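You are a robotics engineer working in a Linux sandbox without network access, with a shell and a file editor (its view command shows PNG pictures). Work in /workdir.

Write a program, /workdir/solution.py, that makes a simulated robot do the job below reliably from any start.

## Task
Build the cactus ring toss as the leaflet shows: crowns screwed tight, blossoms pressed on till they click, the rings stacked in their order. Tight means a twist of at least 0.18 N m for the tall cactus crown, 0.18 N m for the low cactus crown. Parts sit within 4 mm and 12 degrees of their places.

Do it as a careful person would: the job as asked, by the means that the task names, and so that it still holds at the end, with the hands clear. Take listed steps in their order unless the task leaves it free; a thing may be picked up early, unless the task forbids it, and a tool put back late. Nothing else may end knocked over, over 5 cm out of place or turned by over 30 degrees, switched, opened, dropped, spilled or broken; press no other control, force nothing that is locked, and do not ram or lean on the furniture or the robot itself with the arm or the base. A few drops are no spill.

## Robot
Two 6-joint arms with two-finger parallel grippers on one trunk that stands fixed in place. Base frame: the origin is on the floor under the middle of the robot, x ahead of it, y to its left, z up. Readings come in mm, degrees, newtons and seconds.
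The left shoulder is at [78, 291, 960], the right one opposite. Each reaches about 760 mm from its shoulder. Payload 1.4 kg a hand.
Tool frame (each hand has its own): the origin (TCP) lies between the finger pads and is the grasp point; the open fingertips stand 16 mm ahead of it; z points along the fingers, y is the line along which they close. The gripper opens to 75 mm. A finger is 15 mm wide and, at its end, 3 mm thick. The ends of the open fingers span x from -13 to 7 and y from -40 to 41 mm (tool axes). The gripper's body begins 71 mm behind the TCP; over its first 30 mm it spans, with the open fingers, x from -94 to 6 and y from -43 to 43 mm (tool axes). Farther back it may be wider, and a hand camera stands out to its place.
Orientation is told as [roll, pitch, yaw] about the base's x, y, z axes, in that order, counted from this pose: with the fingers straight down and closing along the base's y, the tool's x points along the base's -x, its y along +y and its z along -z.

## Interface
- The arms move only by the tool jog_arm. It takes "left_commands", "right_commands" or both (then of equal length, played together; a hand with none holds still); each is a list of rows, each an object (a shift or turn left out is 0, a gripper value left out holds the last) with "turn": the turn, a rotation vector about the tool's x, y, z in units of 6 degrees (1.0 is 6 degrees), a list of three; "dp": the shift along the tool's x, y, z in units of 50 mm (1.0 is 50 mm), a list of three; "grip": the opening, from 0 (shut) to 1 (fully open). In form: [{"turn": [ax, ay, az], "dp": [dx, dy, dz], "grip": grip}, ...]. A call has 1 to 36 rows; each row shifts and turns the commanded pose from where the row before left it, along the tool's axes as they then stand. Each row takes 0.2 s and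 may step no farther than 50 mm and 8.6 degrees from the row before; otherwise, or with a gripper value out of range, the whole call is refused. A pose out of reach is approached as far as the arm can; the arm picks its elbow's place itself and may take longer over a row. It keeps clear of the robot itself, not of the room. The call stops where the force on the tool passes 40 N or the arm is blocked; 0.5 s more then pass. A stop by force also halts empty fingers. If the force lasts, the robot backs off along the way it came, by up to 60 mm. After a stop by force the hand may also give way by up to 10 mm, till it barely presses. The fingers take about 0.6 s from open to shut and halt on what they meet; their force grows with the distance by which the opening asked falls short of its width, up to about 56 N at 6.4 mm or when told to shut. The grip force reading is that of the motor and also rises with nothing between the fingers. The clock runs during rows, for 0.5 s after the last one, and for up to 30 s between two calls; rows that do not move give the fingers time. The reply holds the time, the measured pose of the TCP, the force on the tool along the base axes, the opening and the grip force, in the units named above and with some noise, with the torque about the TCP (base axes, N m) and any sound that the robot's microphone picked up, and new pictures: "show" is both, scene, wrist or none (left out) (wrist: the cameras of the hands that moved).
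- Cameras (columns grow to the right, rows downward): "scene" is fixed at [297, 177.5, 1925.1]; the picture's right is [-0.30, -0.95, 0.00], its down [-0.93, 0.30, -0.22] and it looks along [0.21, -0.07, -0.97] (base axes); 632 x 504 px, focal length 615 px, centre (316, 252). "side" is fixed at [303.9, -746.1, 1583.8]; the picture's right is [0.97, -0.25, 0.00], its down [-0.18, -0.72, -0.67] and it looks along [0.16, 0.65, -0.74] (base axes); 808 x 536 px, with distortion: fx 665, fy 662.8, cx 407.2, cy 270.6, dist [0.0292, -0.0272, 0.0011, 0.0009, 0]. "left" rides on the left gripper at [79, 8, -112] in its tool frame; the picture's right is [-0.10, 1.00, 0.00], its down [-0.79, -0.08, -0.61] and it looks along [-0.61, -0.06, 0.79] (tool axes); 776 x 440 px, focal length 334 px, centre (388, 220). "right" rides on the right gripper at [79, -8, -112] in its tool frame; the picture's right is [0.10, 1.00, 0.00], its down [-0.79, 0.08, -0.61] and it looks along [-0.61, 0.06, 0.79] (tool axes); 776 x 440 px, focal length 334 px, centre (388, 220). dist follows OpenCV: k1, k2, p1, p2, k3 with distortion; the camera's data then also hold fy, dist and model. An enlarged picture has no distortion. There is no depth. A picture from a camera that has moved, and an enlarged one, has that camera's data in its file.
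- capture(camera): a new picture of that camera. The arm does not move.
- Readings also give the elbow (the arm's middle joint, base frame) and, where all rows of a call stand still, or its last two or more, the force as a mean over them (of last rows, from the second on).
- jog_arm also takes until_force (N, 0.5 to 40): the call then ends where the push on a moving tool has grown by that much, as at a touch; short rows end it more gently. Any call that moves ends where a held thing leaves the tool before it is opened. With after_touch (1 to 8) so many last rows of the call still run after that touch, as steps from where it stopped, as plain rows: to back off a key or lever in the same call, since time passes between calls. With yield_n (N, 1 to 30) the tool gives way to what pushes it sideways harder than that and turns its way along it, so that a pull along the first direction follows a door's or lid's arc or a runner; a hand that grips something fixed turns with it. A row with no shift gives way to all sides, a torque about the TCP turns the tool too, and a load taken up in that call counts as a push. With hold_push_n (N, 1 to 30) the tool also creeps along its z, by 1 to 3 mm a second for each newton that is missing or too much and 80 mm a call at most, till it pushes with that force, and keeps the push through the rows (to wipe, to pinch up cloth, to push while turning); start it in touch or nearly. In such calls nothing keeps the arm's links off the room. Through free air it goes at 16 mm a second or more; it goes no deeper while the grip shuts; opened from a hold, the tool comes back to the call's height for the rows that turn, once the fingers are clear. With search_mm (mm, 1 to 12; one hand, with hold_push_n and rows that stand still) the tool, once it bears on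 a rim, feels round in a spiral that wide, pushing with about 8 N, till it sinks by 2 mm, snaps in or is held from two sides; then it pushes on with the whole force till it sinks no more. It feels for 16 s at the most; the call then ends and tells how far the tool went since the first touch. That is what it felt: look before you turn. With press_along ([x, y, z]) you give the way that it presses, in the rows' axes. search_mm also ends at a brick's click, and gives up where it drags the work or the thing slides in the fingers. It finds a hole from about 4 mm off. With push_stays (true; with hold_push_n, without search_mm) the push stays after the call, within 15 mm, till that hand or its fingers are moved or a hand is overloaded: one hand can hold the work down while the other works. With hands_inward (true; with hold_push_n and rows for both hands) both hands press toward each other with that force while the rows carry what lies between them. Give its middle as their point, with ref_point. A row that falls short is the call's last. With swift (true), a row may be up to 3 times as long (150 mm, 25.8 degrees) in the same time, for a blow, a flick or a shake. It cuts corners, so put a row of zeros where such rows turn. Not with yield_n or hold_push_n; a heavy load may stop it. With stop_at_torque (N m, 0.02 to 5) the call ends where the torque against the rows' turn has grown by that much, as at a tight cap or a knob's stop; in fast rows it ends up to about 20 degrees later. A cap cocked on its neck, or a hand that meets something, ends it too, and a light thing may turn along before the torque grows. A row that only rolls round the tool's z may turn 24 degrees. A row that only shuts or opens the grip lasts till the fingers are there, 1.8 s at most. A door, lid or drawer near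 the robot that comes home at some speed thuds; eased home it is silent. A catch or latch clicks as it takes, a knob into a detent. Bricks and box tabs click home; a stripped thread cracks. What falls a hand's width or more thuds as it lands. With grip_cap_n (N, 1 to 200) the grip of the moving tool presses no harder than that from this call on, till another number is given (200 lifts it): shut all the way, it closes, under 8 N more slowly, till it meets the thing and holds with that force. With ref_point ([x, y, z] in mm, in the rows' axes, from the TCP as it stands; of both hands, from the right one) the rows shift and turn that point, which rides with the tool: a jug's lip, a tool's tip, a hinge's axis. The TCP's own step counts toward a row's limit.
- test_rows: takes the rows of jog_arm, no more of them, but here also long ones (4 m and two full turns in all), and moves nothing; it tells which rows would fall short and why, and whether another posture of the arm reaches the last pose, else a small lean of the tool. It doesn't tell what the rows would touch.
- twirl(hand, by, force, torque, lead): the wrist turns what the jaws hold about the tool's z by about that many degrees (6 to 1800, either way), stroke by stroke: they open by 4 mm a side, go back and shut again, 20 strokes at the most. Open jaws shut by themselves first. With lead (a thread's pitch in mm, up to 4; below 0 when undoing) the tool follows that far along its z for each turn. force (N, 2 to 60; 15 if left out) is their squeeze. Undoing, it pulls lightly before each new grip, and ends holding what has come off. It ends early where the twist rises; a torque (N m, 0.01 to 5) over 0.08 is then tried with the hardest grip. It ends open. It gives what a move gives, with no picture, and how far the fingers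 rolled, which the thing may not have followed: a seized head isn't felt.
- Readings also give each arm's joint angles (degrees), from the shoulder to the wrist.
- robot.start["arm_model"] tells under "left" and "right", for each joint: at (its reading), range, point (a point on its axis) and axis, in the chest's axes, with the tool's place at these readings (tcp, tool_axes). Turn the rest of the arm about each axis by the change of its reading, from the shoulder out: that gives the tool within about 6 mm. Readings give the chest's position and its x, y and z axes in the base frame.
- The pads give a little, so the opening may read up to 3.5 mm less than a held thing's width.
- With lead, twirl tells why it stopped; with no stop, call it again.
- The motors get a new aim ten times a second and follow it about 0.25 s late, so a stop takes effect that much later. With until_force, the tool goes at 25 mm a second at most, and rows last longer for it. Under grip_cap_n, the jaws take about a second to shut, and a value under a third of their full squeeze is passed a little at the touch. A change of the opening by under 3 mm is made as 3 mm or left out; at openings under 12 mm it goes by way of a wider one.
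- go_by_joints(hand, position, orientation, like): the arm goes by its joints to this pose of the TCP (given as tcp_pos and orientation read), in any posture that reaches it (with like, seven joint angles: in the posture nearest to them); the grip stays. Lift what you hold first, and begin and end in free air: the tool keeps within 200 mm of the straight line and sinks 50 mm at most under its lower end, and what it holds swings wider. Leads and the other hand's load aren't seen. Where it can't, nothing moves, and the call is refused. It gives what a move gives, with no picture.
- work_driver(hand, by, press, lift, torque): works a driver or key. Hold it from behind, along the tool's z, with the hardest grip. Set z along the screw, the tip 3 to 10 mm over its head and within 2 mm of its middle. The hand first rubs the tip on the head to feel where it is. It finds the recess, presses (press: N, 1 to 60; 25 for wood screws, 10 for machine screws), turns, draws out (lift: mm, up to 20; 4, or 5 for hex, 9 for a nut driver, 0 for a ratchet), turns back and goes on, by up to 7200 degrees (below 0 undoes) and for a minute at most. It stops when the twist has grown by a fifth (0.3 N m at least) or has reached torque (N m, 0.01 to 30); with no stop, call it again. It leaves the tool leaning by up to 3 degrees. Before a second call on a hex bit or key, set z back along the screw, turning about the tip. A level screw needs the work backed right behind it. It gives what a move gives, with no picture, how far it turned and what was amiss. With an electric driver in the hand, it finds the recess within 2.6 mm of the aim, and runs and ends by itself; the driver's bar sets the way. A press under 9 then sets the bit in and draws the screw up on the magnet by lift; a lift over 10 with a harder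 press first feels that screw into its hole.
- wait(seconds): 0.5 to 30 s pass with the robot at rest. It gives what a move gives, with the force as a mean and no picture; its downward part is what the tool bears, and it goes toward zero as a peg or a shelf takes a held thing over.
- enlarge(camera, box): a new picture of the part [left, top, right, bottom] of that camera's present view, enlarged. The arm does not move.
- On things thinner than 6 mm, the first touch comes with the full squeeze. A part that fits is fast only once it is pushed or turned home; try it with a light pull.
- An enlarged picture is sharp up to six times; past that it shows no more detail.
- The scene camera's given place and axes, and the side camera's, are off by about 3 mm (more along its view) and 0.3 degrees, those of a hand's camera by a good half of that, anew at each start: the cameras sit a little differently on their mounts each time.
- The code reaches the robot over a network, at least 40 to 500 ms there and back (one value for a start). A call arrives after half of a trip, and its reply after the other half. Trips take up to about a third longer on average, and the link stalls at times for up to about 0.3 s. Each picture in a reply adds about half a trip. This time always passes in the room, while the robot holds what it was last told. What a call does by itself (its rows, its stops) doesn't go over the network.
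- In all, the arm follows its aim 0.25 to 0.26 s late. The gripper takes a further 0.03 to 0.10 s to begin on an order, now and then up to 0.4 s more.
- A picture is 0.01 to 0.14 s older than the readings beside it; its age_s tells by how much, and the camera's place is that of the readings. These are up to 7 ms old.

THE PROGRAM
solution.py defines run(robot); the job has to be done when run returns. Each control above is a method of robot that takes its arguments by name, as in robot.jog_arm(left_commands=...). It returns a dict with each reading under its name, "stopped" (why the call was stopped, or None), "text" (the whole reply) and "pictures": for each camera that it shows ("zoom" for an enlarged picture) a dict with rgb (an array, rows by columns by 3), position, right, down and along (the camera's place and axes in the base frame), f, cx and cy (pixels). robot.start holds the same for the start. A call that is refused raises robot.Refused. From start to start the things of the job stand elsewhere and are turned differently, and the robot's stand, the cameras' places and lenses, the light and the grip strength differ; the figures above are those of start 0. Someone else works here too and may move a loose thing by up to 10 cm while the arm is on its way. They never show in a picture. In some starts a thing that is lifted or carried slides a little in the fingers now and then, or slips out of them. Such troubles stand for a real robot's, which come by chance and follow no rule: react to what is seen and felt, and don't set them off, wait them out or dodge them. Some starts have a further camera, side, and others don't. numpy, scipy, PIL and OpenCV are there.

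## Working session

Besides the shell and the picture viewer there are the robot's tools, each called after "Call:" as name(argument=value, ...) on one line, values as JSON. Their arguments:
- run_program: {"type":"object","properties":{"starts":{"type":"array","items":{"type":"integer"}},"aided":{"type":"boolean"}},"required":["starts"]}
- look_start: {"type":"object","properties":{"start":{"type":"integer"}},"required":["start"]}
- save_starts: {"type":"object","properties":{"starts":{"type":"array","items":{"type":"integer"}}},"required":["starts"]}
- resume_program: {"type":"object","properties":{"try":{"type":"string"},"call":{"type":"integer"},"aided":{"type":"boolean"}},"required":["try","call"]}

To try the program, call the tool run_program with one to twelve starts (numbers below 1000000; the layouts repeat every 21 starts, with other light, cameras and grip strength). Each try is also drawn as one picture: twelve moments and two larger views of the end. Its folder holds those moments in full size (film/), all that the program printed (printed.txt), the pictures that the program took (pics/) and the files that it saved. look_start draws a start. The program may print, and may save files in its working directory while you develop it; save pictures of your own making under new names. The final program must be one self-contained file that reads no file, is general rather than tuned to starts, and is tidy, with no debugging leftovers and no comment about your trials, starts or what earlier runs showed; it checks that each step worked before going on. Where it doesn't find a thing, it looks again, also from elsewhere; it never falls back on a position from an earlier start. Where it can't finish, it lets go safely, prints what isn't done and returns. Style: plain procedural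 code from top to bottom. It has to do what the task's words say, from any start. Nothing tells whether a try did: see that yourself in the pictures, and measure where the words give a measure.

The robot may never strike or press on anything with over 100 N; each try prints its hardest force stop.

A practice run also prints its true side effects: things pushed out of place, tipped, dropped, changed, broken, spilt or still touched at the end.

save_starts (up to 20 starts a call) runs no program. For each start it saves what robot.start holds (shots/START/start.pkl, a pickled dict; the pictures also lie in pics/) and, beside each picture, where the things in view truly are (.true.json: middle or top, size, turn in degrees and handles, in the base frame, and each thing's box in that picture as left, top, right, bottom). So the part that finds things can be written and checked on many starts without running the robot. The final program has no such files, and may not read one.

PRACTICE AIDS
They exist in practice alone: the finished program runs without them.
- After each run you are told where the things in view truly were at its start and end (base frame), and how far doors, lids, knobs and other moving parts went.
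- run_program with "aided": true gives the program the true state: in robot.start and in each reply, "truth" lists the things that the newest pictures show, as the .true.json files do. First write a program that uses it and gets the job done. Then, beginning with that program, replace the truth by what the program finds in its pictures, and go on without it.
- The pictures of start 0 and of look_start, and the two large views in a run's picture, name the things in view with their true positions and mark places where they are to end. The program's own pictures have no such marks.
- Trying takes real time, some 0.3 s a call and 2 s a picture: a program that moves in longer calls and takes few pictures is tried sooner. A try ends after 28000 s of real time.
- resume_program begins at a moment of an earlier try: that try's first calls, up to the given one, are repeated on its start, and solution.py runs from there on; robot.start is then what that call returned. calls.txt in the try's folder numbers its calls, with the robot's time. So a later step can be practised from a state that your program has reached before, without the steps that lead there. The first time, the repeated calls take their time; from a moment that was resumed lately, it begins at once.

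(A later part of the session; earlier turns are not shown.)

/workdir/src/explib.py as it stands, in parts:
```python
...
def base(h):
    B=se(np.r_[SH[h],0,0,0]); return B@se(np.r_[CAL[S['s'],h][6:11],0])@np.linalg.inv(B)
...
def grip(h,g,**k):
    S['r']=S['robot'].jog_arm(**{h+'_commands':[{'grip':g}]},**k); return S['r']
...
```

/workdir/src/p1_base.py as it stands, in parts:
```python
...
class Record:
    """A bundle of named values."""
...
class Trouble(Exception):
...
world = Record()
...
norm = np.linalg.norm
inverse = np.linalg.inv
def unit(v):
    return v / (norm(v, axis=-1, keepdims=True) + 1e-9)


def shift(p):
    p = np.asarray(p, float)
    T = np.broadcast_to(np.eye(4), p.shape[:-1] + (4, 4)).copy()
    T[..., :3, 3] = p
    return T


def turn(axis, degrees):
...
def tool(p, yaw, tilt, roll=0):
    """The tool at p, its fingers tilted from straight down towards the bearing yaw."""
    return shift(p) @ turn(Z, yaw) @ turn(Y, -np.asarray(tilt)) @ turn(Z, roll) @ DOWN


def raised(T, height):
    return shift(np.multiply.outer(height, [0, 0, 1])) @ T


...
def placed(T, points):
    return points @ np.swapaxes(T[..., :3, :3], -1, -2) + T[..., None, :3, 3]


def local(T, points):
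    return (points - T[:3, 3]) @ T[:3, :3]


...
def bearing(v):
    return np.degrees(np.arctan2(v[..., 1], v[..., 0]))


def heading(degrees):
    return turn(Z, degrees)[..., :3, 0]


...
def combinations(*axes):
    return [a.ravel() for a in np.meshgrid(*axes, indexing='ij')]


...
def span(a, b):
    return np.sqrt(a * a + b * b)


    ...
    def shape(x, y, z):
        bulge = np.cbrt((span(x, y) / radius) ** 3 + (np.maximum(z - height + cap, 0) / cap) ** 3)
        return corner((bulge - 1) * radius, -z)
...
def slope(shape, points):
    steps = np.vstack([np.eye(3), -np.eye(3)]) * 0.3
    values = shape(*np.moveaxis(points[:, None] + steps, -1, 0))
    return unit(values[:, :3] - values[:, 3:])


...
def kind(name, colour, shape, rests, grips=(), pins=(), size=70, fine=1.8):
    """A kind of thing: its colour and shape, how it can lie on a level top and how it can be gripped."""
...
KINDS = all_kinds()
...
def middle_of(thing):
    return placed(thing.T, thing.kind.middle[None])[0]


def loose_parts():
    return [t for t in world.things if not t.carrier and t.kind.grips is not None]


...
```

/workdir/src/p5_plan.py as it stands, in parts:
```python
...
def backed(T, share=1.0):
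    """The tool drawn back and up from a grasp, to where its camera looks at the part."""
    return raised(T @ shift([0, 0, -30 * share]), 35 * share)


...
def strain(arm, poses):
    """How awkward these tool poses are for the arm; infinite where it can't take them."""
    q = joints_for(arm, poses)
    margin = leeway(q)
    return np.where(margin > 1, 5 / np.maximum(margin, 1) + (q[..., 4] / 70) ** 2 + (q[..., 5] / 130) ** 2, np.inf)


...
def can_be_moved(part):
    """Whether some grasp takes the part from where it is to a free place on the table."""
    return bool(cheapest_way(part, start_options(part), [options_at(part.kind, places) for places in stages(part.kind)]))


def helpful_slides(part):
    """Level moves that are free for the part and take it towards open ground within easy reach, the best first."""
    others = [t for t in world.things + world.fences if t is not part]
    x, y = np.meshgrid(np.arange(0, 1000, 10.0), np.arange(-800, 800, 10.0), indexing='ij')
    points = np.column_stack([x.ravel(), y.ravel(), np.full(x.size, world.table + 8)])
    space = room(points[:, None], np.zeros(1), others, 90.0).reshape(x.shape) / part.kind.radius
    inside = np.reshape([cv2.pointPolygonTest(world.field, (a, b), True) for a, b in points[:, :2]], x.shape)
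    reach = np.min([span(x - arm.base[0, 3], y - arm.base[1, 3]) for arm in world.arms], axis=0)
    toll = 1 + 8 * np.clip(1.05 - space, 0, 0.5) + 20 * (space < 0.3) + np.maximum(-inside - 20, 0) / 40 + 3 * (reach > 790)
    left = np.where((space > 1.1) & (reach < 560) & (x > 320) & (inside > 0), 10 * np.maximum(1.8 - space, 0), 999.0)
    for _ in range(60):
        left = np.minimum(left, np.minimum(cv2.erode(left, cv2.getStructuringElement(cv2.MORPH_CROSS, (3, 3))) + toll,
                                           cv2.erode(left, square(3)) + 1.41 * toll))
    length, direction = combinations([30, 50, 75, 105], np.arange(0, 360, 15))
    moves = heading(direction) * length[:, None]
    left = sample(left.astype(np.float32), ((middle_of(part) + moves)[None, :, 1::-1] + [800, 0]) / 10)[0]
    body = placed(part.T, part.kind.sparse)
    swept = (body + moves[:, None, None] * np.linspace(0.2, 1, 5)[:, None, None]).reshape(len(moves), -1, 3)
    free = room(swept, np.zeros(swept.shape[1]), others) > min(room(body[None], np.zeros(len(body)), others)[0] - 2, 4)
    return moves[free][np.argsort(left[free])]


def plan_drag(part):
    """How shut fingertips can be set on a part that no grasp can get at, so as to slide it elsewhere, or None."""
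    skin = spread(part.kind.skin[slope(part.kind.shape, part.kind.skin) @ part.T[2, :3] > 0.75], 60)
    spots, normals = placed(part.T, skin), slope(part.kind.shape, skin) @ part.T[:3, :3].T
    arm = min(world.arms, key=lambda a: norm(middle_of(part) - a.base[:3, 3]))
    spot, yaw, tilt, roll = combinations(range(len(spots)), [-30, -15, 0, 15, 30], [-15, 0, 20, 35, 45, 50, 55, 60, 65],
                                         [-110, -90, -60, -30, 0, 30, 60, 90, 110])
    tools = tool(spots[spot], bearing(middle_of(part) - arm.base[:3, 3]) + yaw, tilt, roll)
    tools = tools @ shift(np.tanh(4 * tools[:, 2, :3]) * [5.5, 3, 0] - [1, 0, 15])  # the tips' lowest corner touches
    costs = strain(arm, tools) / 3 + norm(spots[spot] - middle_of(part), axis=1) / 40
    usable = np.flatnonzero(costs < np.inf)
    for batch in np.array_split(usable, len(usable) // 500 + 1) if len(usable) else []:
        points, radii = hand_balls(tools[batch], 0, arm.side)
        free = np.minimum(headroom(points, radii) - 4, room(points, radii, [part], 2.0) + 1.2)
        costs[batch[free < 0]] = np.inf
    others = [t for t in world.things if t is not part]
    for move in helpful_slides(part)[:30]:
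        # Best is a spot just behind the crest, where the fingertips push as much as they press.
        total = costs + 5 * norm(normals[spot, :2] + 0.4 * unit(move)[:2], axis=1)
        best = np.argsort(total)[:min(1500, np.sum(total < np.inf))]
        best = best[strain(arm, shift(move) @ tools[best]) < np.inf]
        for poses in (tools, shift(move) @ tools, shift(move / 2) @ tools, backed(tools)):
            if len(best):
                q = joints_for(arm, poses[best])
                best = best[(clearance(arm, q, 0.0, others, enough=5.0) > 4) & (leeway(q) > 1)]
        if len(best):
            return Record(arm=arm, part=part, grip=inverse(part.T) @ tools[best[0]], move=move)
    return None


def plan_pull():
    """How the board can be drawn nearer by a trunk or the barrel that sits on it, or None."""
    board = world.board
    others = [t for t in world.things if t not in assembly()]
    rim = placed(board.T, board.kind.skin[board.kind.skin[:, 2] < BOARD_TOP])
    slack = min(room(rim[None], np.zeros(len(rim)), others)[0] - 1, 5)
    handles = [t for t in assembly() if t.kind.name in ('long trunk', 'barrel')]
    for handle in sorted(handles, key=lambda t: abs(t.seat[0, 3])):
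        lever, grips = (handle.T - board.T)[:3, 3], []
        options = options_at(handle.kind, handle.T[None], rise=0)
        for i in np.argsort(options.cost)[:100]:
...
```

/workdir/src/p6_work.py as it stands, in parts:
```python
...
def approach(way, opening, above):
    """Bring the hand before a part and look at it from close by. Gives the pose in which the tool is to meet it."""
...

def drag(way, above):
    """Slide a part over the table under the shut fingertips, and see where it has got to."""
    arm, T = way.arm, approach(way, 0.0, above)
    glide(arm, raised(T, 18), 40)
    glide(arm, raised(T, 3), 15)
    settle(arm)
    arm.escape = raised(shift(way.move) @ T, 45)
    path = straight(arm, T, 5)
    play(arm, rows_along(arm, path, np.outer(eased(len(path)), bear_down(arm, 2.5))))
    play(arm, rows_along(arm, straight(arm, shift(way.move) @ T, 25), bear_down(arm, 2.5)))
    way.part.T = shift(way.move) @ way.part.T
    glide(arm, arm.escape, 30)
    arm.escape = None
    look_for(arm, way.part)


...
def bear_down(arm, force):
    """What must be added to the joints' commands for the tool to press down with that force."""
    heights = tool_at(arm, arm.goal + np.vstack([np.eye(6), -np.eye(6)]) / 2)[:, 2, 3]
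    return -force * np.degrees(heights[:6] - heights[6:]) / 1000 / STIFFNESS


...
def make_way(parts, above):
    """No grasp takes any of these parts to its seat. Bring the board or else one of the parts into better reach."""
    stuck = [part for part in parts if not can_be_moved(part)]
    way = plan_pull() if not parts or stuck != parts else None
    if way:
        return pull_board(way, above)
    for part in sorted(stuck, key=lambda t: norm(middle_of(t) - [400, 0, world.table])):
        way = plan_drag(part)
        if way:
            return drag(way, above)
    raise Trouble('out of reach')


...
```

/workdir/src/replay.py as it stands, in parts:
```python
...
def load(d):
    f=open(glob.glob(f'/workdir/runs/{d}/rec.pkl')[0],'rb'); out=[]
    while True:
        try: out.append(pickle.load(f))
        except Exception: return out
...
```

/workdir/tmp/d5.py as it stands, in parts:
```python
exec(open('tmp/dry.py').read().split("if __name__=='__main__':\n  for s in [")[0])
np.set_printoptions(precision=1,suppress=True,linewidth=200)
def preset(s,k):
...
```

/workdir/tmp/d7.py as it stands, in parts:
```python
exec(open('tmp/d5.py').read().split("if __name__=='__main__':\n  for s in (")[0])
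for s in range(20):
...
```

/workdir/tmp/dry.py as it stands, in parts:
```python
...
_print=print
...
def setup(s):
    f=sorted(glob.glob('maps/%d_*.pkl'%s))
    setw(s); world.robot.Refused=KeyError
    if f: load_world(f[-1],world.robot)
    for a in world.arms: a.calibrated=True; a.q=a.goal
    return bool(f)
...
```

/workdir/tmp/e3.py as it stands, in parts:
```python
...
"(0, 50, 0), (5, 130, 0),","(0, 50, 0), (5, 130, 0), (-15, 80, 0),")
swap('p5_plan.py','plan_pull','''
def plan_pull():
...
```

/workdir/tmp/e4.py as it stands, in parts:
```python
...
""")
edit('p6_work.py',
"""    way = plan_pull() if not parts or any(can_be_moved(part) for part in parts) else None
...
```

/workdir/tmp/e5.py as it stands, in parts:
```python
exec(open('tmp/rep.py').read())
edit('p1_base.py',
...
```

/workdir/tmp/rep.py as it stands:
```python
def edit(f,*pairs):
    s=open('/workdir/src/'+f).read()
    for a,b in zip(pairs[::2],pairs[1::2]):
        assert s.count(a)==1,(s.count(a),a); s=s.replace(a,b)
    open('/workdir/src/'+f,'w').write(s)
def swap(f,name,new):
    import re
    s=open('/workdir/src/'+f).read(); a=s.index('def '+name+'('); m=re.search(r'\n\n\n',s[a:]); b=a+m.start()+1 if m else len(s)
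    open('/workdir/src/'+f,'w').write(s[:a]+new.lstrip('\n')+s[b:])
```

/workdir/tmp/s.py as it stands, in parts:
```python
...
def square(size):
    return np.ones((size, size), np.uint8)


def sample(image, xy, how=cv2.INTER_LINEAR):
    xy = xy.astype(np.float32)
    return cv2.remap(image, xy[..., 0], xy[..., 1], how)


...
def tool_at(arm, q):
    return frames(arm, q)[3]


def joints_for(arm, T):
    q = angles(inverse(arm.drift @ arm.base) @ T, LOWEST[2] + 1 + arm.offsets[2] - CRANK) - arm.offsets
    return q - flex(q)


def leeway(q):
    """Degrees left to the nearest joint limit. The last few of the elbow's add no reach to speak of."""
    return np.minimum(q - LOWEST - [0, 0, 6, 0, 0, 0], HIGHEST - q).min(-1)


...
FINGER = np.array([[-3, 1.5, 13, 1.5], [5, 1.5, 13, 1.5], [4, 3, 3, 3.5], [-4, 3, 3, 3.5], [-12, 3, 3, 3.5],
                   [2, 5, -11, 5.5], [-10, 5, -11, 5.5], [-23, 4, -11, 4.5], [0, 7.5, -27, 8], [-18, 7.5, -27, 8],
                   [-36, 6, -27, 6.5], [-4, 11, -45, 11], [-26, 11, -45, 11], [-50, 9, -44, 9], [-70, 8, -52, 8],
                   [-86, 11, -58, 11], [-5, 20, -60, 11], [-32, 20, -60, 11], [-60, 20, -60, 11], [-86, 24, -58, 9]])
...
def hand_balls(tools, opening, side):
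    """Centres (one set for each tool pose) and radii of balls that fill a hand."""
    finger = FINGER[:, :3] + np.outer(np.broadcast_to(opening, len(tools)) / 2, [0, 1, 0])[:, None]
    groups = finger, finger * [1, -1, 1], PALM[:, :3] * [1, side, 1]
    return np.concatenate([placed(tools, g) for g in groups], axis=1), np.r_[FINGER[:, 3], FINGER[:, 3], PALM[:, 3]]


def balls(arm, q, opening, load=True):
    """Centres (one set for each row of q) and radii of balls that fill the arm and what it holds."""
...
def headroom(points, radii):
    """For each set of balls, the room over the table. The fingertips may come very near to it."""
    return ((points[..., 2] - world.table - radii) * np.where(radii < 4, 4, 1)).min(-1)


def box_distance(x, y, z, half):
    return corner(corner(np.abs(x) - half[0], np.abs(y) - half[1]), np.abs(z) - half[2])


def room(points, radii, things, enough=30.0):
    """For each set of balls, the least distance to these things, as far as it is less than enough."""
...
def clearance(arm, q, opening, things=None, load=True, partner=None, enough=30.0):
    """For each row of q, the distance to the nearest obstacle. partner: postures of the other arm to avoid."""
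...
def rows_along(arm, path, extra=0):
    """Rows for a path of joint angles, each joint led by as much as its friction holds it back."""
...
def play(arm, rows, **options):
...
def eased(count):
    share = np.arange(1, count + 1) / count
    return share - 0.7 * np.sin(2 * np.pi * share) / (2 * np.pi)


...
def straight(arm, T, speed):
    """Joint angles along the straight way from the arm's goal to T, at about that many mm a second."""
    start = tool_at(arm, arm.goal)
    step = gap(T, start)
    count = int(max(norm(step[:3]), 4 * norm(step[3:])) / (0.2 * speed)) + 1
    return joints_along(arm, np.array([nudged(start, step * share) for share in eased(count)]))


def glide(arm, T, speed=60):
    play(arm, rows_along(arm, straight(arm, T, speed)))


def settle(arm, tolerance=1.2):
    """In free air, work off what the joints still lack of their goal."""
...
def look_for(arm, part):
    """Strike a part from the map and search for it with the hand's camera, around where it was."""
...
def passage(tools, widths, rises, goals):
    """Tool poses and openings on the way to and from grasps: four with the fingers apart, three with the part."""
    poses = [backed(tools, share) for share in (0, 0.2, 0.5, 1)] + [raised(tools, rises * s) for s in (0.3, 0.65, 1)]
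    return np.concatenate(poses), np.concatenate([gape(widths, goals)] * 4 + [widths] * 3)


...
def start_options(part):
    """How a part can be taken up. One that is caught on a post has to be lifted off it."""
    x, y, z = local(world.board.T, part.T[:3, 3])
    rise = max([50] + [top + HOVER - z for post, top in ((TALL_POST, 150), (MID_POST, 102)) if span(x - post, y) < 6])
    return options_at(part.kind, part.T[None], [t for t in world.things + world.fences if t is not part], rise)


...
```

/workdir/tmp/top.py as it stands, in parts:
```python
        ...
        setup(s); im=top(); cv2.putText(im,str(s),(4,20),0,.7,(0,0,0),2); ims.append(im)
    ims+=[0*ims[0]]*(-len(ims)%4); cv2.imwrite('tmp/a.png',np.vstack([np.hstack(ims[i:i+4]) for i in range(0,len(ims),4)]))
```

View /workdir/runs/025_start21/film.png

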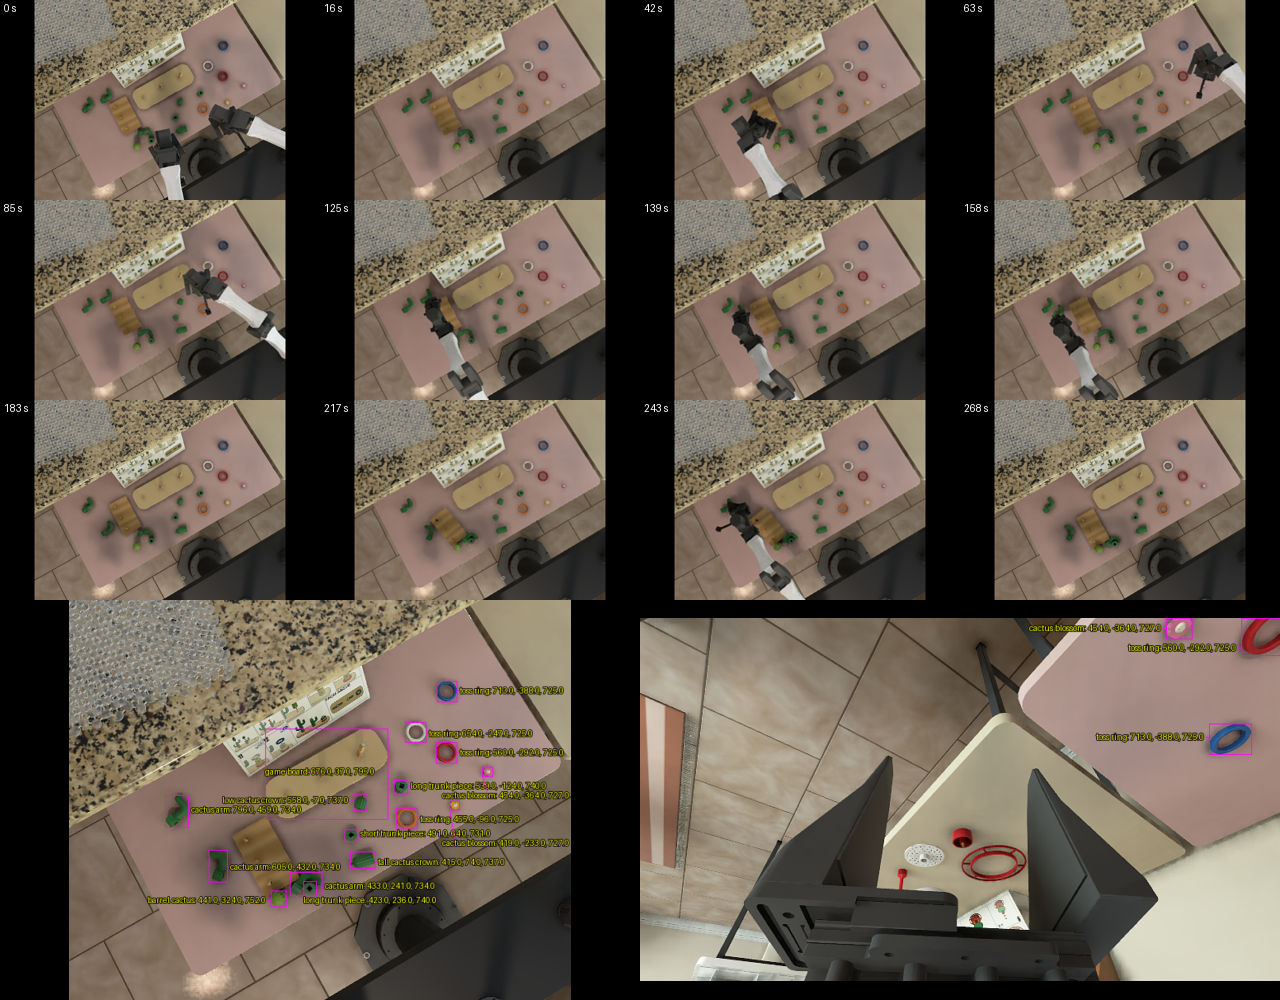

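```bash
cd /workdir && cat > tmp/e6.py <<'E'
exec(open('tmp/rep.py').read())
swap('p5_plan.py','helpful_slides','''
def way_to_open_ground(part):
    """A function that tells how far, and through how narrow places, the part has yet to slide from given points."""
    others = [t for t in world.things + world.fences if t is not part]
    x, y = np.meshgrid(np.arange(0, 1000, 10.0), np.arange(-800, 800, 10.0), indexing='ij')
    points = np.column_stack([x.ravel(), y.ravel(), np.full(x.size, world.table + 8)])
    space = room(points[:, None], np.zeros(1), others, 90.0).reshape(x.shape) / part.kind.radius
    inside = np.reshape([cv2.pointPolygonTest(world.field, (a, b), True) for a, b in points[:, :2]], x.shape)
    reach = np.min([span(x - arm.base[0, 3], y - arm.base[1, 3]) for arm in world.arms], axis=0)
    toll = 1 + 8 * np.clip(1.05 - space, 0, 0.5) + 20 * (space < 0.3) + np.maximum(-inside - 20, 0) / 40 + 3 * (reach > 790)
    left = np.where((space > 1.1) & (reach < 560) & (x > 320) & (inside > 0), 10 * np.maximum(1.8 - space, 0), 999.0)
    for _ in range(60):
        left = np.minimum(left, np.minimum(cv2.erode(left, cv2.getStructuringElement(cv2.MORPH_CROSS, (3, 3))) + toll,
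                                           cv2.erode(left, square(3)) + 1.41 * toll))
    return lambda at: sample(left.astype(np.float32), (at[None, :, 1::-1] + [800, 0]) / 10)[0]


def finger_edges(tools, openings):
    """Centres (one set for each tool pose) and radii of balls along the edges of the fingers' ends."""
    edges = np.linspace(FINGER[[0, 1]], FINGER[[7, 5]], 6).reshape(-1, 4)
    finger = edges[:, :3] + np.outer(openings / 2, [0, 1, 0])[:, None]
    return placed(tools, np.concatenate([finger, finger * [1, -1, 1]], axis=1)), np.tile(edges[:, 3], 2)


def shoved(part, tools, openings, moves):
    """The poses through which a part slides and turns as the fingers, from each tool pose, make a level move."""
    what, (tips, radii) = part.kind, finger_edges(tools, openings)
    poses = [np.tile(part.T, (len(tools), 1, 1))]
    for share in np.linspace(0, 1, 41)[1:]:
        T = poses[-1]
        points = placed(inverse(T), tips + share * moves[:, None])
        depths = radii - what.shape(*np.moveaxis(points, -1, 0))
        deepest = np.arange(len(T)), depths.argmax(1)
        push = -(T[:, :3, :3] @ slope(what.shape, points[deepest])[..., None])[..., 0] * [1, 1, 0]
        middles, touches = np.moveaxis(placed(T, np.stack(np.broadcast_arrays(what.skin.mean(0), points[deepest]), 1)), 1, 0)
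        twist, level = np.cross(touches - middles, push)[:, 2] / (0.6 * what.radius), norm(push, axis=1)
        amount = np.maximum(depths[deepest], 0) * (level > 0.3) / (level ** 2 + twist ** 2 + 1e-6)
        poses.append(shift(middles + amount[:, None] * push) @ turn(Z, np.degrees(amount * twist / (0.6 * what.radius)))
                     @ shift(-middles) @ T)
    return np.array(poses[8::8])
''')
swap('p5_plan.py','plan_drag','''
def plan_drag(part):
    """How the fingertips can reach behind a part that no grasp can get at, and sweep it nearer, or None."""
    what, middle, left = part.kind, middle_of(part), way_to_open_ground(part)
    arm = min(world.arms, key=lambda a: norm(middle - a.base[:3, 3]))
    others = [t for t in world.things if t is not part]
    body, dice = placed(part.T, what.sparse), world.dice
    moves = heading(dice.uniform(0, 360, 400)) * dice.uniform(30, 120, (400, 1))
    moves = moves[left(middle + moves) < left(middle[None])[0] - 1]
    if len(moves) == 0:
        return None

    # Of many tries at random, keep those in reach that stand close beside the part and can come down there.
    yaw, tilt, roll = dice.uniform([-45, -20, -100], [45, 72, 100], (150000, 3)).T
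    tips = dice.uniform(body.min(0) - [25, 25, 0], body.max(0) + [25, 25, -4], (len(yaw), 3))
    tools = tool(tips, bearing(middle - arm.base[:3, 3]) + yaw, tilt, roll) @ shift([0, 0, -15])
    tools = tools[(np.abs(what.shape(*local(part.T, tips).T) - 11) < 9) & (strain(arm, tools) < 6)][:12000]
    openings, moves = dice.choice([0.0, 0.0, 22.0], len(tools)), moves[dice.integers(len(moves), size=len(tools))]
    keep = np.flatnonzero(strain(arm, shift(moves) @ tools) < 6)
    for rise in (0, 8, 18):
        if len(keep):
            points, radii = finger_edges(raised(tools[keep], rise), openings[keep])
            keep = keep[(room(points, radii, [part], 4.0) > 2.5) & ((points[..., 2] - radii).min(1) > world.table + 3.5)]
    if len(keep) == 0:
        return None

    # The hand may run a little high or low, so the worse outcome counts.
    tools, openings, moves = tools[keep], openings[keep], moves[keep]
    slides = np.array([shoved(part, raised(tools, error), openings, moves) for error in (-1.5, 3.5)])
    gains = left(middle[None])[0] - np.max([left(placed(T, what.middle[None])[:, 0]) for T in slides[:, -1]], axis=0)
    slack = min(room(body[None], np.zeros(len(body)), others + world.fences)[0] - 2, 4)
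    for i in np.argsort(strain(arm, tools) / 2 - gains)[:600]:
        swept = placed(slides[:, :, i].reshape(-1, 4, 4), what.sparse)
        if gains[i] < 0.5 or room(swept, np.zeros(len(body)), others + world.fences).min() < slack:
            continue
        poses = shift(np.outer(np.linspace(0, 1, 7), moves[i])) @ tools[i]
        q = joints_for(arm, np.r_[poses, [backed(tools[i]), raised(poses[-1], 40)]])
        if (min(clearance(arm, q, openings[i], others, enough=8.0).min(), leeway(q).min() + 5) > 6
                and clearance(arm, q[:1], openings[i], [part])[0] > 1.5):
            return Record(arm=arm, part=part, grip=inverse(part.T) @ tools[i], opening=openings[i], move=moves[i],
                          to=slides[0, -1, i])
    return None
''')
swap('p6_work.py','drag','''
def drag(way, above):
    """Sweep a part over the table with the fingertips, and see where it has got to."""
    arm, T = way.arm, approach(way, way.opening, above)
    glide(arm, raised(T, 25), 40)
    glide(arm, T, 15)
    settle(arm)
    arm.escape = raised(shift(way.move) @ T, 40)
    glide(arm, shift(way.move) @ T, 20)
    way.part.T = way.to
    glide(arm, arm.escape, 30)
    arm.escape = None
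    look_for(arm, way.part)
''')
E
python tmp/e6.py; cat > tmp/d9.py <<'E'
exec(open('tmp/d5.py').read().split("if __name__=='__main__':\n  for s in (")[0])
ims=[]
for s in map(int,sys.argv[1:]):
    setup(s); dist=lambda t:min(norm((middle_of(t)-a.base[:3,3])[:2]) for a in world.arms)
    for p in sorted([p for p in loose_parts() if not 260<dist(p)<620],key=dist):
        for k in range(5):
            if can_be_moved(p): break
            t0=time.time(); w=plan_drag(p)
            if not w: _print(s,p.kind.name,middle_of(p),'NONE'); break
            T=p.T@w.grip; m=middle_of(p)
            im=np.full((200,200,3),255,np.uint8); px=lambda P:np.stack([100-(P[...,1]-m[1])*.9,70-(P[...,0]-m[0])*.9],-1).astype(int)
            for t in world.things:
                for a in px(placed(t.T,t.kind.skin)): cv2.circle(im,tuple(map(int,a)),1,(0,160,0) if t is p else (200,200,200),-1)
            for a in px(placed(w.to,p.kind.skin[::3])): cv2.circle(im,tuple(map(int,a)),0,(255,100,0),-1)
            for U in (T,shift(w.move)@T):
              for a in px(finger_edges(U[None],np.array([w.opening]))[0][0]): cv2.circle(im,tuple(map(int,a)),1,(0,0,255),-1)
            cv2.putText(im,str(s),(2,14),0,.5,(0,0,0)); ims.append(im)
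            _print(s,p.kind.name,m,'%.0f'%dist(p),tyt(T),'op',w.opening,'tip z %.0f'%(placed(T,np.array([[0,0,15.]]))[0,2]-world.table),'move',w.move[:2],'part',(placed(w.to,p.kind.middle[None])[0]-m)[:2],'%.1fs'%(time.time()-t0),flush=True)
            p.T=w.to
ims+=[0*ims[0]]*(-len(ims)%6); cv2.imwrite('tmp/a.png',np.vstack([np.hstack(ims[i:i+6]) for i in range(0,len(ims),6)]))
E
for s in 21:0 22:1 25:4 26:5 29:8 33:12 35:14 36:15; do cp runs/025_start${s%:*}/w_map.pkl maps/${s#*:}_025.pkl; done; ls maps | tr '\n' ' '; timeout 500 python tmp/d9.py 0 1 4 5 8 12 14 15
```

```text
0_017.pkl 0_025.pkl 10_019.pkl 10_022.pkl 10_024.pkl 12_024.pkl 12_025.pkl 14_017.pkl 14_022.pkl 14_024.pkl 14_025.pkl 15_017.pkl 15_022.pkl 15_025.pkl 16_019.pkl 17_017.pkl 1_019.pkl 1_025.pkl 2_024.pkl 3_019.pkl 3_022.pkl 3_024.pkl 4_019.pkl 4_025.pkl 5_019.pkl 5_025.pkl 6_017.pkl 7_024.pkl 8_025.pkl 0 cactus arm [797.5 344.6 732.7] 737 y-26 t66 s50 op 0.0 tip z 28 move [-41.7  92. ] part [-0.3 18.4] 1.8s
0 cactus arm [797.1 363.  732.7] NONE
0 cactus arm [802.9 461.4 732.7] NONE
1 cactus arm [712.2 285.3 735.1] 646 y-21 t40 s28 op 0.0 tip z 15 move [-41.7 -88.2] part [-31.9 -66.8] 2.2s
1 cactus arm [680.4 218.5 735.1] 619 y30 t49 s-47 op 0.0 tip z 16 move [-37.5  -8. ] part [-30.8   4.4] 2.4s
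4 red ring [ 750.  -228.9  724.1] 695 y13 t50 s50 op 0.0 tip z 6 move [-75.8 -16.7] part [-66.9  -7.4] 0.7s
4 cactus arm [791.9 301.9 733. ] NONE
5 cactus arm [769.  124.4 740. ] NONE
8 blue ring [ 738.2 -513.4  724. ] 700 y19 t56 s-53 op 0.0 tip z 6 move [-71.8  39.5] part [-61.   36.2] 0.7s
12 cactus arm [735.1 359.3 733.9] 686 y-3 t46 s34 op 0.0 tip z 15 move [-34.1 106.1] part [-29.   98.7] 2.5s
12 cactus arm [706.2 458.1 733.9] 674 y4 t42 s33 op 0.0 tip z 10 move [-110.4   42.5] part [-98.8  28.5] 2.5s
14 cactus arm [221.3 130.4 731.2] NONE
15 long trunk [ 753.1 -307.   742.6] NONE
```

```bash
cd /workdir && cat > tmp/d10.py <<'E'
exec(open('tmp/d5.py').read().split("if __name__=='__main__':\n  for s in (")[0])
setup(0); arm=world.arms[0]; _print(arm.base[:3,3],arm.offsets,world.table)
yaw,tilt,roll=combinations(np.arange(-45,46,5),np.arange(30,90,3),np.arange(-120,121,10))
for z in (6,14,22,40):
  for d in (700,720,730,740,750,760,770,780,790):
    T=tool(np.tile([arm.base[0,3]+d,arm.base[1,3],world.table+z],(len(yaw),1)),yaw,tilt,roll)@shift([0,0,-15])
    q=joints_for(arm,T); P,R=hand_balls(T,0,1); ok=(leeway(q)>1)&(headroom(P,R)>5); ok2=(leeway(q)>-4)&(headroom(P,R)>5)&(q[:,2]>21)
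    i=np.flatnonzero(ok)
    _print(z,d,ok.sum(),ok2.sum(),'min tilt %s, min |roll| %s'%(tilt[ok].min(),np.abs(roll[ok]).min()) if ok.any() else '', 'max tilt',tilt[ok].max() if ok.any() else '')
E
python tmp/d10.py
```

```text
[ 62.3 298.5 952.9] [ 0.   0.3 -0.6  1.1  0.1 -1.4] 718.5519404082786
6 700 1063 1160 min tilt 39, min |roll| 0 max tilt 66
6 720 512 569 min tilt 45, min |roll| 40 max tilt 66
6 730 304 357 min tilt 48, min |roll| 40 max tilt 66
6 740 132 161 min tilt 54, min |roll| 50 max tilt 66
6 750 20 36 min tilt 60, min |roll| 60 max tilt 66
6 760 0 0  max tilt 
6 770 0 0  max tilt 
6 780 0 0  max tilt 
6 790 0 0  max tilt 
14 700 1490 1613 min tilt 39, min |roll| 0 max tilt 72
14 720 826 912 min tilt 45, min |roll| 20 max tilt 72
14 730 550 610 min tilt 48, min |roll| 40 max tilt 72
14 740 315 364 min tilt 51, min |roll| 40 max tilt 72
14 750 120 156 min tilt 60, min |roll| 50 max tilt 72
14 760 0 14  max tilt 
14 770 0 0  max tilt 
14 780 0 0  max tilt 
14 790 0 0  max tilt 
22 700 1881 2031 min tilt 36, min |roll| 0 max tilt 75
22 720 1134 1258 min tilt 45, min |roll| 0 max tilt 75
22 730 796 888 min tilt 48, min |roll| 20 max tilt 75
22 740 506 566 min tilt 51, min |roll| 30 max tilt 75
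22 750 249 296 min tilt 57, min |roll| 50 max tilt 75
22 760 48 81 min tilt 66, min |roll| 60 max tilt 75
22 770 0 0  max tilt 
22 780 0 0  max tilt 
22 790 0 0  max tilt 
40 700 2929 3117 min tilt 36, min |roll| 0 max tilt 84
40 720 2023 2182 min tilt 45, min |roll| 0 max tilt 84
40 730 1586 1740 min tilt 48, min |roll| 0 max tilt 84
40 740 1132 1278 min tilt 51, min |roll| 20 max tilt 84
40 750 724 840 min tilt 54, min |roll| 30 max tilt 84
40 760 343 430 min tilt 60, min |roll| 40 max tilt 84
40 770 0 44  max tilt 
40 780 0 0  max tilt 
40 790 0 0  max tilt 
```

```bash
cd /workdir && cat > tmp/d11.py <<'E'
exec(open('tmp/d5.py').read().split("if __name__=='__main__':\n  for s in (")[0])
import re
np.set_printoptions(precision=2,suppress=True)
for s in (21,22,25,26,29,33,35,36):
    L=open('runs/025_start%d/log.txt'%s).read().split('\n')
    for i,l in enumerate(L):
        m=re.match(r'\[(\d+) .* drag (\w+) (.*?) \[(.*?)\] y(\S+) t(\S+) s(\S+) at \[(.*?)\] by \[(.*?)\]',l)
        if not m: continue
        n=min(int(f[:-4]) for f in os.listdir('runs/025_start%d/o'%s) if int(f[:-4])>int(m[1]))
        vs,ts,c=pickle.load(open('runs/025_start%d/o/%04d.pkl'%(s,n),'rb')); K=KINDS[ts[0][0]]; P=ts[0][1]
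        y,t,sd=float(m[5]),float(m[6]),float(m[7]); at=np.array(m[8].split(),float); mv=np.array(m[9].split(),float); mid=np.array(m[4].split(),float)
        rs=np.arange(-110,111,10); TT=tool(np.tile(placed(P,at[None]),(len(rs),1)),y,t,rs); ok=np.abs(np.degrees(np.arcsin(TT[:,2,1]))-sd)<1.5
        T=TT[np.flatnonzero(ok)[np.abs(rs[ok]).argmin()]] if ok.any() else None
        if T is None: T=tool(placed(P,at[None])[0],y-180,-t,0)
        F=np.array([[x,yy*(3+(15-z)*.24),z] for z in np.arange(15,-20,-1.) for x in np.linspace(7,-5-(15-z)*.9,7) for yy in (-1,0,1)])
        out=[]
        for slip in (0,3,6,10):
            for h in np.arange(12,-15,-.2):
                pts=local(P,placed(T,F)+unit(mv)*slip+[0,0,h]); d=K.shape(*pts.T)
                if d.min()<0: break
            nn=P[:3,:3]@slope(K.shape,pts[d.argmin()][None])[0]; u=unit(mv)
            out.append('h%.0f a%.0f/%.0f'%(h,np.degrees(np.arcsin(-nn@u)),np.degrees(np.arcsin(np.cross(u,nn)[2]))))
            if slip==0: cp=pts[d.argmin()]; lev=np.cross(P[:3,:3]@(cp-K.skin.mean(0)),u)[2]
        lk=[x for x in L[i:] if 'looked for' in x][0]; got=[np.array(a.split(','),float) for a in re.findall(r'array\(\[(.*?)\]\)',lk)]
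        new=min(got,key=lambda g:min(norm(g-mid),norm(g-mid-mv)))
        _print(s,K.name,'t%.0f s%.0f'%(t,sd),'contact',cp.round(),'lev %.0f'%lev,out,'progress %.2f'%((new-mid)@mv/(mv@mv)))
E
python tmp/d11.py
```

```text
21 cactus arm t65 s27 contact [ 22. -10.  15.] lev -6 ['h1 a14/-9', 'h1 a9/-1', 'h2 a41/22', 'h5 a28/16'] progress 0.97
21 cactus arm t60 s0 contact [31. -9. 16.] lev -12 ['h1 a23/4', 'h2 a5/7', 'h1 a-12/9', 'h-1 a-38/9'] progress 1.01
21 cactus arm t65 s-52 contact [ 23. -10.  15.] lev -5 ['h0 a19/1', 'h1 a3/7', 'h0 a-12/13', 'h1 a12/34'] progress -0.04
21 cactus arm t65 s65 contact [ 47. -10.  34.] lev -19 ['h1 a-4/-0', 'h1 a2/-2', 'h1 a-3/-1', 'h1 a-3/-1'] progress -0.01
22 cactus arm t45 s21 contact [25. -9.  9.] lev -2 ['h0 a20/3', 'h1 a7/-4', 'h1 a-6/-12', 'h0 a-25/-21'] progress 0.81
22 cactus arm t55 s0 contact [ 47. -10.  22.] lev 15 ['h1 a10/-4', 'h1 a8/-3', 'h1 a6/-3', 'h1 a-17/-4'] progress 1.02
22 cactus arm t60 s-0 contact [22. -9. 15.] lev -6 ['h0 a15/-7', 'h1 a15/-6', 'h2 a27/22', 'h5 a27/21'] progress 1.08
25 red ring t55 s-24 contact [-22.  -7.  11.] lev -2 ['h0 a19/-1', 'h1 a-0/0', 'h-1 a-34/1', 'h-6 a-55/-3'] progress 1.05
25 cactus arm t65 s52 contact [33. 10. 14.] lev 15 ['h0 a12/0', 'h1 a-0/-8', 'h0 a-15/-14', 'h-1 a-19/-15'] progress -0.23
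25 cactus arm t60 s60 contact [38. 10. 14.] lev 16 ['h0 a1/-7', 'h0 a-4/-7', 'h-0 a-18/-3', 'h-3 a-41/5'] progress -0.03
25 cactus arm t60 s60 contact [38. 10. 14.] lev 16 ['h1 a1/-7', 'h0 a-5/-7', 'h-0 a-19/-2', 'h-3 a-43/5'] progress 0.00
26 cactus arm t60 s-49 contact [35. -9. 16.] lev -12 ['h1 a15/8', 'h1 a8/7', 'h1 a-9/7', 'h-0 a-35/7'] progress -0.15
26 cactus arm t65 s52 contact [41. -9. 20.] lev -17 ['h0 a15/1', 'h1 a13/-2', 'h1 a-1/5', 'h0 a-22/12'] progress 0.92
26 cactus arm t55 s0 contact [33. -9. 16.] lev -11 ['h2 a17/9', 'h2 a-1/8', 'h2 a-18/7', 'h0 a-27/12'] progress 1.45
26 cactus arm t45 s-0 contact [43. -9. 11.] lev 11 ['h0 a36/-1', 'h2 a20/-1', 'h3 a11/-3', 'h3 a-6/-14'] progress 1.05
29 blue ring t65 s-52 contact [ 24. -11.  11.] lev -4 ['h0 a4/1', 'h0 a0/1', 'h-1 a-58/-9', 'h-8 a-53/11'] progress 0.97
33 cactus arm t50 s23 contact [ 31. -10.  15.] lev -13 ['h0 a16/-3', 'h1 a5/6', 'h1 a-7/14', 'h-0 a-23/24'] progress 1.02
33 cactus arm t55 s-0 contact [33. -9. 15.] lev -9 ['h1 a13/12', 'h2 a-3/8', 'h1 a-9/7', 'h0 a-24/7'] progress 1.08
35 cactus arm t15 s-7 contact [ 36. -10.  12.] lev -15 ['h2 a-3/8', 'h1 a-10/9', 'h1 a-6/8', 'h-0 a-9/7'] progress 1.65
36 long trunk t65 s27 contact [-2.  0. 40.] lev 0 ['h1 a-1/-0', 'h0 a-1/-0', 'h0 a-1/-0', 'h0 a-1/-0'] progress 0.32
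```

```bash
cd /workdir && cat > tmp/d10.py <<'E'
exec(open('tmp/d5.py').read().split("if __name__=='__main__':\n  for s in (")[0])
setup(14); p=min(loose_parts(),key=lambda t:middle_of(t)[0]); K=p.kind; _print(p.T)
so=start_options(p); _print(len(so.cost)); arm=world.arms[0]
g=so.grip[so.hand==0]; T=p.T@K.grips[g]; poses,op=passage(T,K.widths[g],50,False); q=joints_for(arm,poses)
c=clearance(arm,q,op,[t for t in world.things if t is not p],load=False).reshape(7,-1); l=leeway(q).reshape(7,-1)
for i in np.argsort(-np.minimum(c.min(0),l.min(0)+2))[:8]:
    P,R=balls(arm,q.reshape(7,-1,6)[:,i],36,False); beam=local(arm.base@shift([-2,-300,-92]),P[:,4:]); b=box_distance(*np.moveaxis(beam,-1,0),[123,420,26])-R[4:]-6
    _print(K.grips[g[i]][:3,3],tyt(T[i]),'cam %.0f'%bearing(T[i][:3,0]),c[:,i],l[:,i].min(),np.unravel_index(b.argmin(),b.shape),len(R)-4)
_print(arm.base[:3,3])
E
python tmp/d10.py
```

```text
[[  0.3  -0.   -0.9 243.4]
 [  0.9  -0.1   0.3 100.4]
 [ -0.1  -1.   -0.  733.8]
 [  0.    0.    0.    1. ]]
187
[-0.9 -8.1 12.6] y-109 t25 s-0 cam -110 [-4.  -2.4 -1.7 -6.2 -2.4 -1.2 -3. ] 23.914525647049956 (np.int64(6), np.int64(22)) 63
[-3.2 -3.6 12.6] y-109 t25 s-0 cam -110 [-5.  -3.9  0.7 -7.2 -4.4 -1.6 -4. ] 23.08132552977345 (np.int64(6), np.int64(22)) 63
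[-1.8 -8.5 12.6] y-108 t19 s-0 cam -110 [-9.3 -8.2 -6.4 -9.3 -8.3 -3.7 -5.1] 19.859368704520506 (np.int64(6), np.int64(22)) 63
[-3.6 -3.8 12.6] y-108 t19 s-0 cam -110 [-10.1  -9.2  -3.  -10.2  -9.8  -4.6  -6. ] 19.201713323655767 (np.int64(6), np.int64(22)) 63
[-2.7 -8.8 12.6] y-108 t13 s-0 cam -110 [-14.4 -13.7 -10.5 -12.6 -14.1  -6.4  -7.4] 15.792849600030081 (np.int64(0), np.int64(62)) 63
[-4.  -3.9 12.6] y-108 t13 s-0 cam -110 [-15.1 -14.4  -7.4 -13.3 -14.8  -7.7  -8.1] 15.298227787351863 (np.int64(0), np.int64(62)) 63
[-3.6 -9.  12.6] y-106 t7 s-0 cam -110 [-19.4 -18.9 -13.3 -16.  -19.1 -10.8  -9.7] 11.688508315298265 (np.int64(0), np.int64(62)) 63
[-4.4 -4.  12.6] y-106 t7 s-0 cam -110 [-19.9 -19.4 -15.3 -16.5 -19.6 -15.4 -10.3] 11.344934169543862 (np.int64(0), np.int64(62)) 63
[ 72.6 296.6 953.5]
```

```bash
cd /workdir && cat > tmp/e7.py <<'E'
exec(open('tmp/rep.py').read())
swap('p5_plan.py','finger_edges','''
def landing(part, tools):
    """By how much each tool pose must rise for the shut fingertips just to rest on the part, or else on the table."""
    edges = np.linspace(FINGER[[0, 1]], FINGER[[7, 5]], 7).reshape(-1, 4)
    tips, radii = placed(tools, np.vstack([edges[:, :3], edges[:, :3] * [1, -1, 1]])), np.tile(edges[:, 3], 2)
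    floor = world.table + 1.5 - (tips[..., 2] - radii).min(1)
    rise = floor + 70
    for _ in range(12):
        points = local(part.T, tips + np.outer(rise, [0, 0, 1])[:, None])
        rise = np.maximum(rise - (part.kind.shape(*np.moveaxis(points, -1, 0)) - radii).min(1), floor)
    return rise
''')
s=open('src/p5_plan.py').read(); a=s.index('def shoved('); b=s.index('def plan_drag('); open('src/p5_plan.py','w').write(s[:a]+s[b:])
swap('p5_plan.py','plan_drag','''
def plan_drag(part):
    """How shut fingertips can be set on or behind a part that no grasp can get at, to draw it nearer, or None."""
    middle, body, left = middle_of(part), placed(part.T, part.kind.sparse), way_to_open_ground(part)
    arm = min(world.arms, key=lambda a: norm(middle - a.base[:3, 3]))
    others, dice = [t for t in world.things if t is not part], world.dice
    moves = heading(dice.uniform(0, 360, 600)) * dice.uniform(25, 115, (600, 1))
    swept = (body + moves[:, None, None] * np.linspace(0.2, 1, 5)[:, None, None]).reshape(len(moves), -1, 3)
    slack = min(room(body[None], np.zeros(len(body)), others + world.fences)[0] - 2, 4)
    gains = left(middle[None]) - left(middle + moves)
    helpful = np.flatnonzero((gains > 0.5) & (room(swept, np.zeros(swept.shape[1]), others + world.fences) > slack))
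    yaw, tilt, roll = dice.uniform([-40, -20, -100], [40, 75, 100], (100000, 3)).T
    tips = dice.uniform(body.min(0) - [15, 15, 0], body.max(0) + [15, 15, 0], (len(yaw), 3))
    tools = tool(tips, bearing(middle - arm.base[:3, 3]) + yaw, tilt, roll) @ shift([0, 0, -15])
    tools = tools[(np.abs(part.kind.shape(*local(part.T, tips).T) - 5) < 6) & (strain(arm, tools) < 6)][:5000]
    if len(helpful) == 0 or len(tools) == 0:
        return None
    tools, which = raised(tools, landing(part, tools)), dice.choice(helpful, len(tools))
    ahead = unit(moves[which])
    aside = np.cross(ahead, [0, 0, 3])

    # The more the fingertips would have to climb to slip over the part, the better they hold, and best by the pads' edges.
    climb = np.min([np.max([landing(part, shift(ahead * slip + error) @ tools) for slip in (5, 10)], axis=0)
                    for error in (aside, -aside)], axis=0)
    lever = np.abs(np.cross(placed(tools, np.array([[0, 0, 15]]))[:, 0] - body.mean(0), ahead)[:, 2])
    costs = (strain(arm, tools) + strain(arm, shift(moves[which]) @ tools)) / 6 + np.clip(5 - climb, 0, 9) / 1.5
    costs += 20 * np.maximum(np.abs(tools[:, 2, 1]) - 0.3, 0) + lever / 15 - np.minimum(gains[which], 12) / 3
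    for i in np.argsort(costs)[:min(700, np.sum(costs < np.inf))]:
        poses = shift(np.outer(np.linspace(0, 1, 7), moves[which[i]])) @ tools[i]
        q = joints_for(arm, np.r_[poses, [backed(tools[i]), raised(poses[-1], 40)]])
        if min(clearance(arm, q, 0.0, others, enough=10.0).min(), leeway(q).min() + 4) > 5:
            return Record(arm=arm, part=part, grip=inverse(part.T) @ tools[i], move=moves[which[i]], cost=costs[i], climb=climb[i])
    return None
''')
swap('p6_work.py','drag','''
def drag(way, above):
    """Draw a part over the table with the shut fingertips, and see where it has got to."""
    arm, T = way.arm, approach(way, 0.0, above)
    glide(arm, raised(T, 25), 40)
    glide(arm, raised(T, 3), 15)
    settle(arm)
    path = straight(arm, T, 5)
    play(arm, rows_along(arm, path, np.outer(eased(len(path)), bear_down(arm, 1.5))))
    legs = int(norm(way.move) / 25) + 1
    for _ in range(legs):
        T = shift(way.move / legs) @ T
        arm.escape = raised(T, 40)
        play(arm, rows_along(arm, straight(arm, T, 20), bear_down(arm, 1.5)))
        if tool_at(arm, arm.q)[2, 3] < T[2, 3] - 7:  # the fingertips have slid off
            break
        way.part.T = shift(way.move / legs) @ way.part.T
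    glide(arm, arm.escape, 30)
    arm.escape = None
    look_for(arm, way.part)
''')
E
python tmp/e7.py; python - <<'E'
s=open('/workdir/tmp/d9.py').read()
s=s.replace("            T=p.T@w.grip;","            w.to=shift(w.move)@p.T; T=p.T@w.grip;").replace("finger_edges(U[None],np.array([w.opening]))[0][0]","placed(U,np.linspace(FINGER[[0, 1]], FINGER[[7, 5]], 7).reshape(-1, 4)[:,:3]*[1,0,1])").replace("'op',w.opening,","'cost %.1f climb %.1f'%(w.cost,w.climb),").replace("'part',(placed(w.to,p.kind.middle[None])[0]-m)[:2],","")
open('/workdir/tmp/d9.py','w').write(s)
E
timeout 500 python tmp/d9.py 0 1 4 5 8 12 14 15
```

```text
0 cactus arm [797.5 344.6 732.7] 737 y-2 t59 s-13 cost -1.3 climb 1.3 tip z 35 move [-43.1  54.7] 1.4s
0 cactus arm [754.4 399.3 732.7] 699 y-5 t56 s-1 cost -3.9 climb 6.0 tip z 21 move [-94.2  22.4] 1.2s
0 cactus arm [802.9 461.4 732.7] 758 y7 t61 s27 cost 5.6 climb -20.3 tip z 27 move [-91.9  36.1] 1.3s
0 cactus arm [711.  497.5 732.7] 679 y-4 t53 s16 cost -3.8 climb 5.5 tip z 15 move [-85.6  34.4] 1.2s
1 cactus arm [712.2 285.3 735.1] 646 y21 t36 s-12 cost -1.9 climb 17.6 tip z 12 move [19.8 84.4] 1.2s
1 cactus arm [732.1 369.7 735.1] 670 y-17 t50 s7 cost -3.2 climb 5.0 tip z 31 move [-41.  63.] 1.2s
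1 cactus arm [691.1 432.6 735.1] 640 y14 t49 s-1 cost -3.9 climb 5.8 tip z 31 move [-63.7  46.1] 1.2s
4 red ring [ 750.  -228.9  724.1] 695 y16 t49 s5 cost -1.5 climb 4.1 tip z 11 move [-75.  -15.1] 0.9s
4 cactus arm [791.9 301.9 733. ] 736 y5 t61 s22 cost -1.0 climb 4.6 tip z 32 move [22.3 83.7] 1.2s
4 cactus arm [814.1 385.6 733. ] 764 y-10 t55 s26 cost 6.7 climb -17.0 tip z 23 move [-95.8 -10.3] 1.3s
4 cactus arm [718.3 375.3 733. ] 668 y22 t47 s23 cost -1.8 climb 6.5 tip z 26 move [-87.3 -72.6] 1.2s
5 cactus arm [769.  124.4 740. ] 738 y-10 t62 s-23 cost 5.8 climb -0.5 tip z 39 move [-34.9  -8. ] 2.6s
5 cactus arm [734.1 116.4 740. ] 706 y-2 t55 s17 cost -0.2 climb 5.9 tip z 20 move [-33.1  11.7] 1.2s
5 cactus arm [701.  128.1 740. ] NONE
8 blue ring [ 738.2 -513.4  724. ] 700 y16 t55 s-19 cost -0.1 climb 3.2 tip z 6 move [-101.6  -35.8] 1.0s
12 cactus arm [735.1 359.3 733.9] 686 y-21 t56 s19 cost -1.5 climb 6.5 tip z 17 move [-16.7  93. ] 1.2s
12 cactus arm [718.5 452.3 733.9] 684 y-11 t48 s4 cost -2.6 climb 6.4 tip z 19 move [-89.2  65.9] 1.1s
14 cactus arm [221.3 130.4 731.2] 223 y163 t20 s-12 cost -1.1 climb 3.4 tip z 17 move [108.1  -9.5] 1.5s
15 long trunk [ 753.1 -307.   742.6] 696 y-2 t49 s10 cost -0.3 climb 0.0 tip z 6 move [-111.4    1.4] 0.9s
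```

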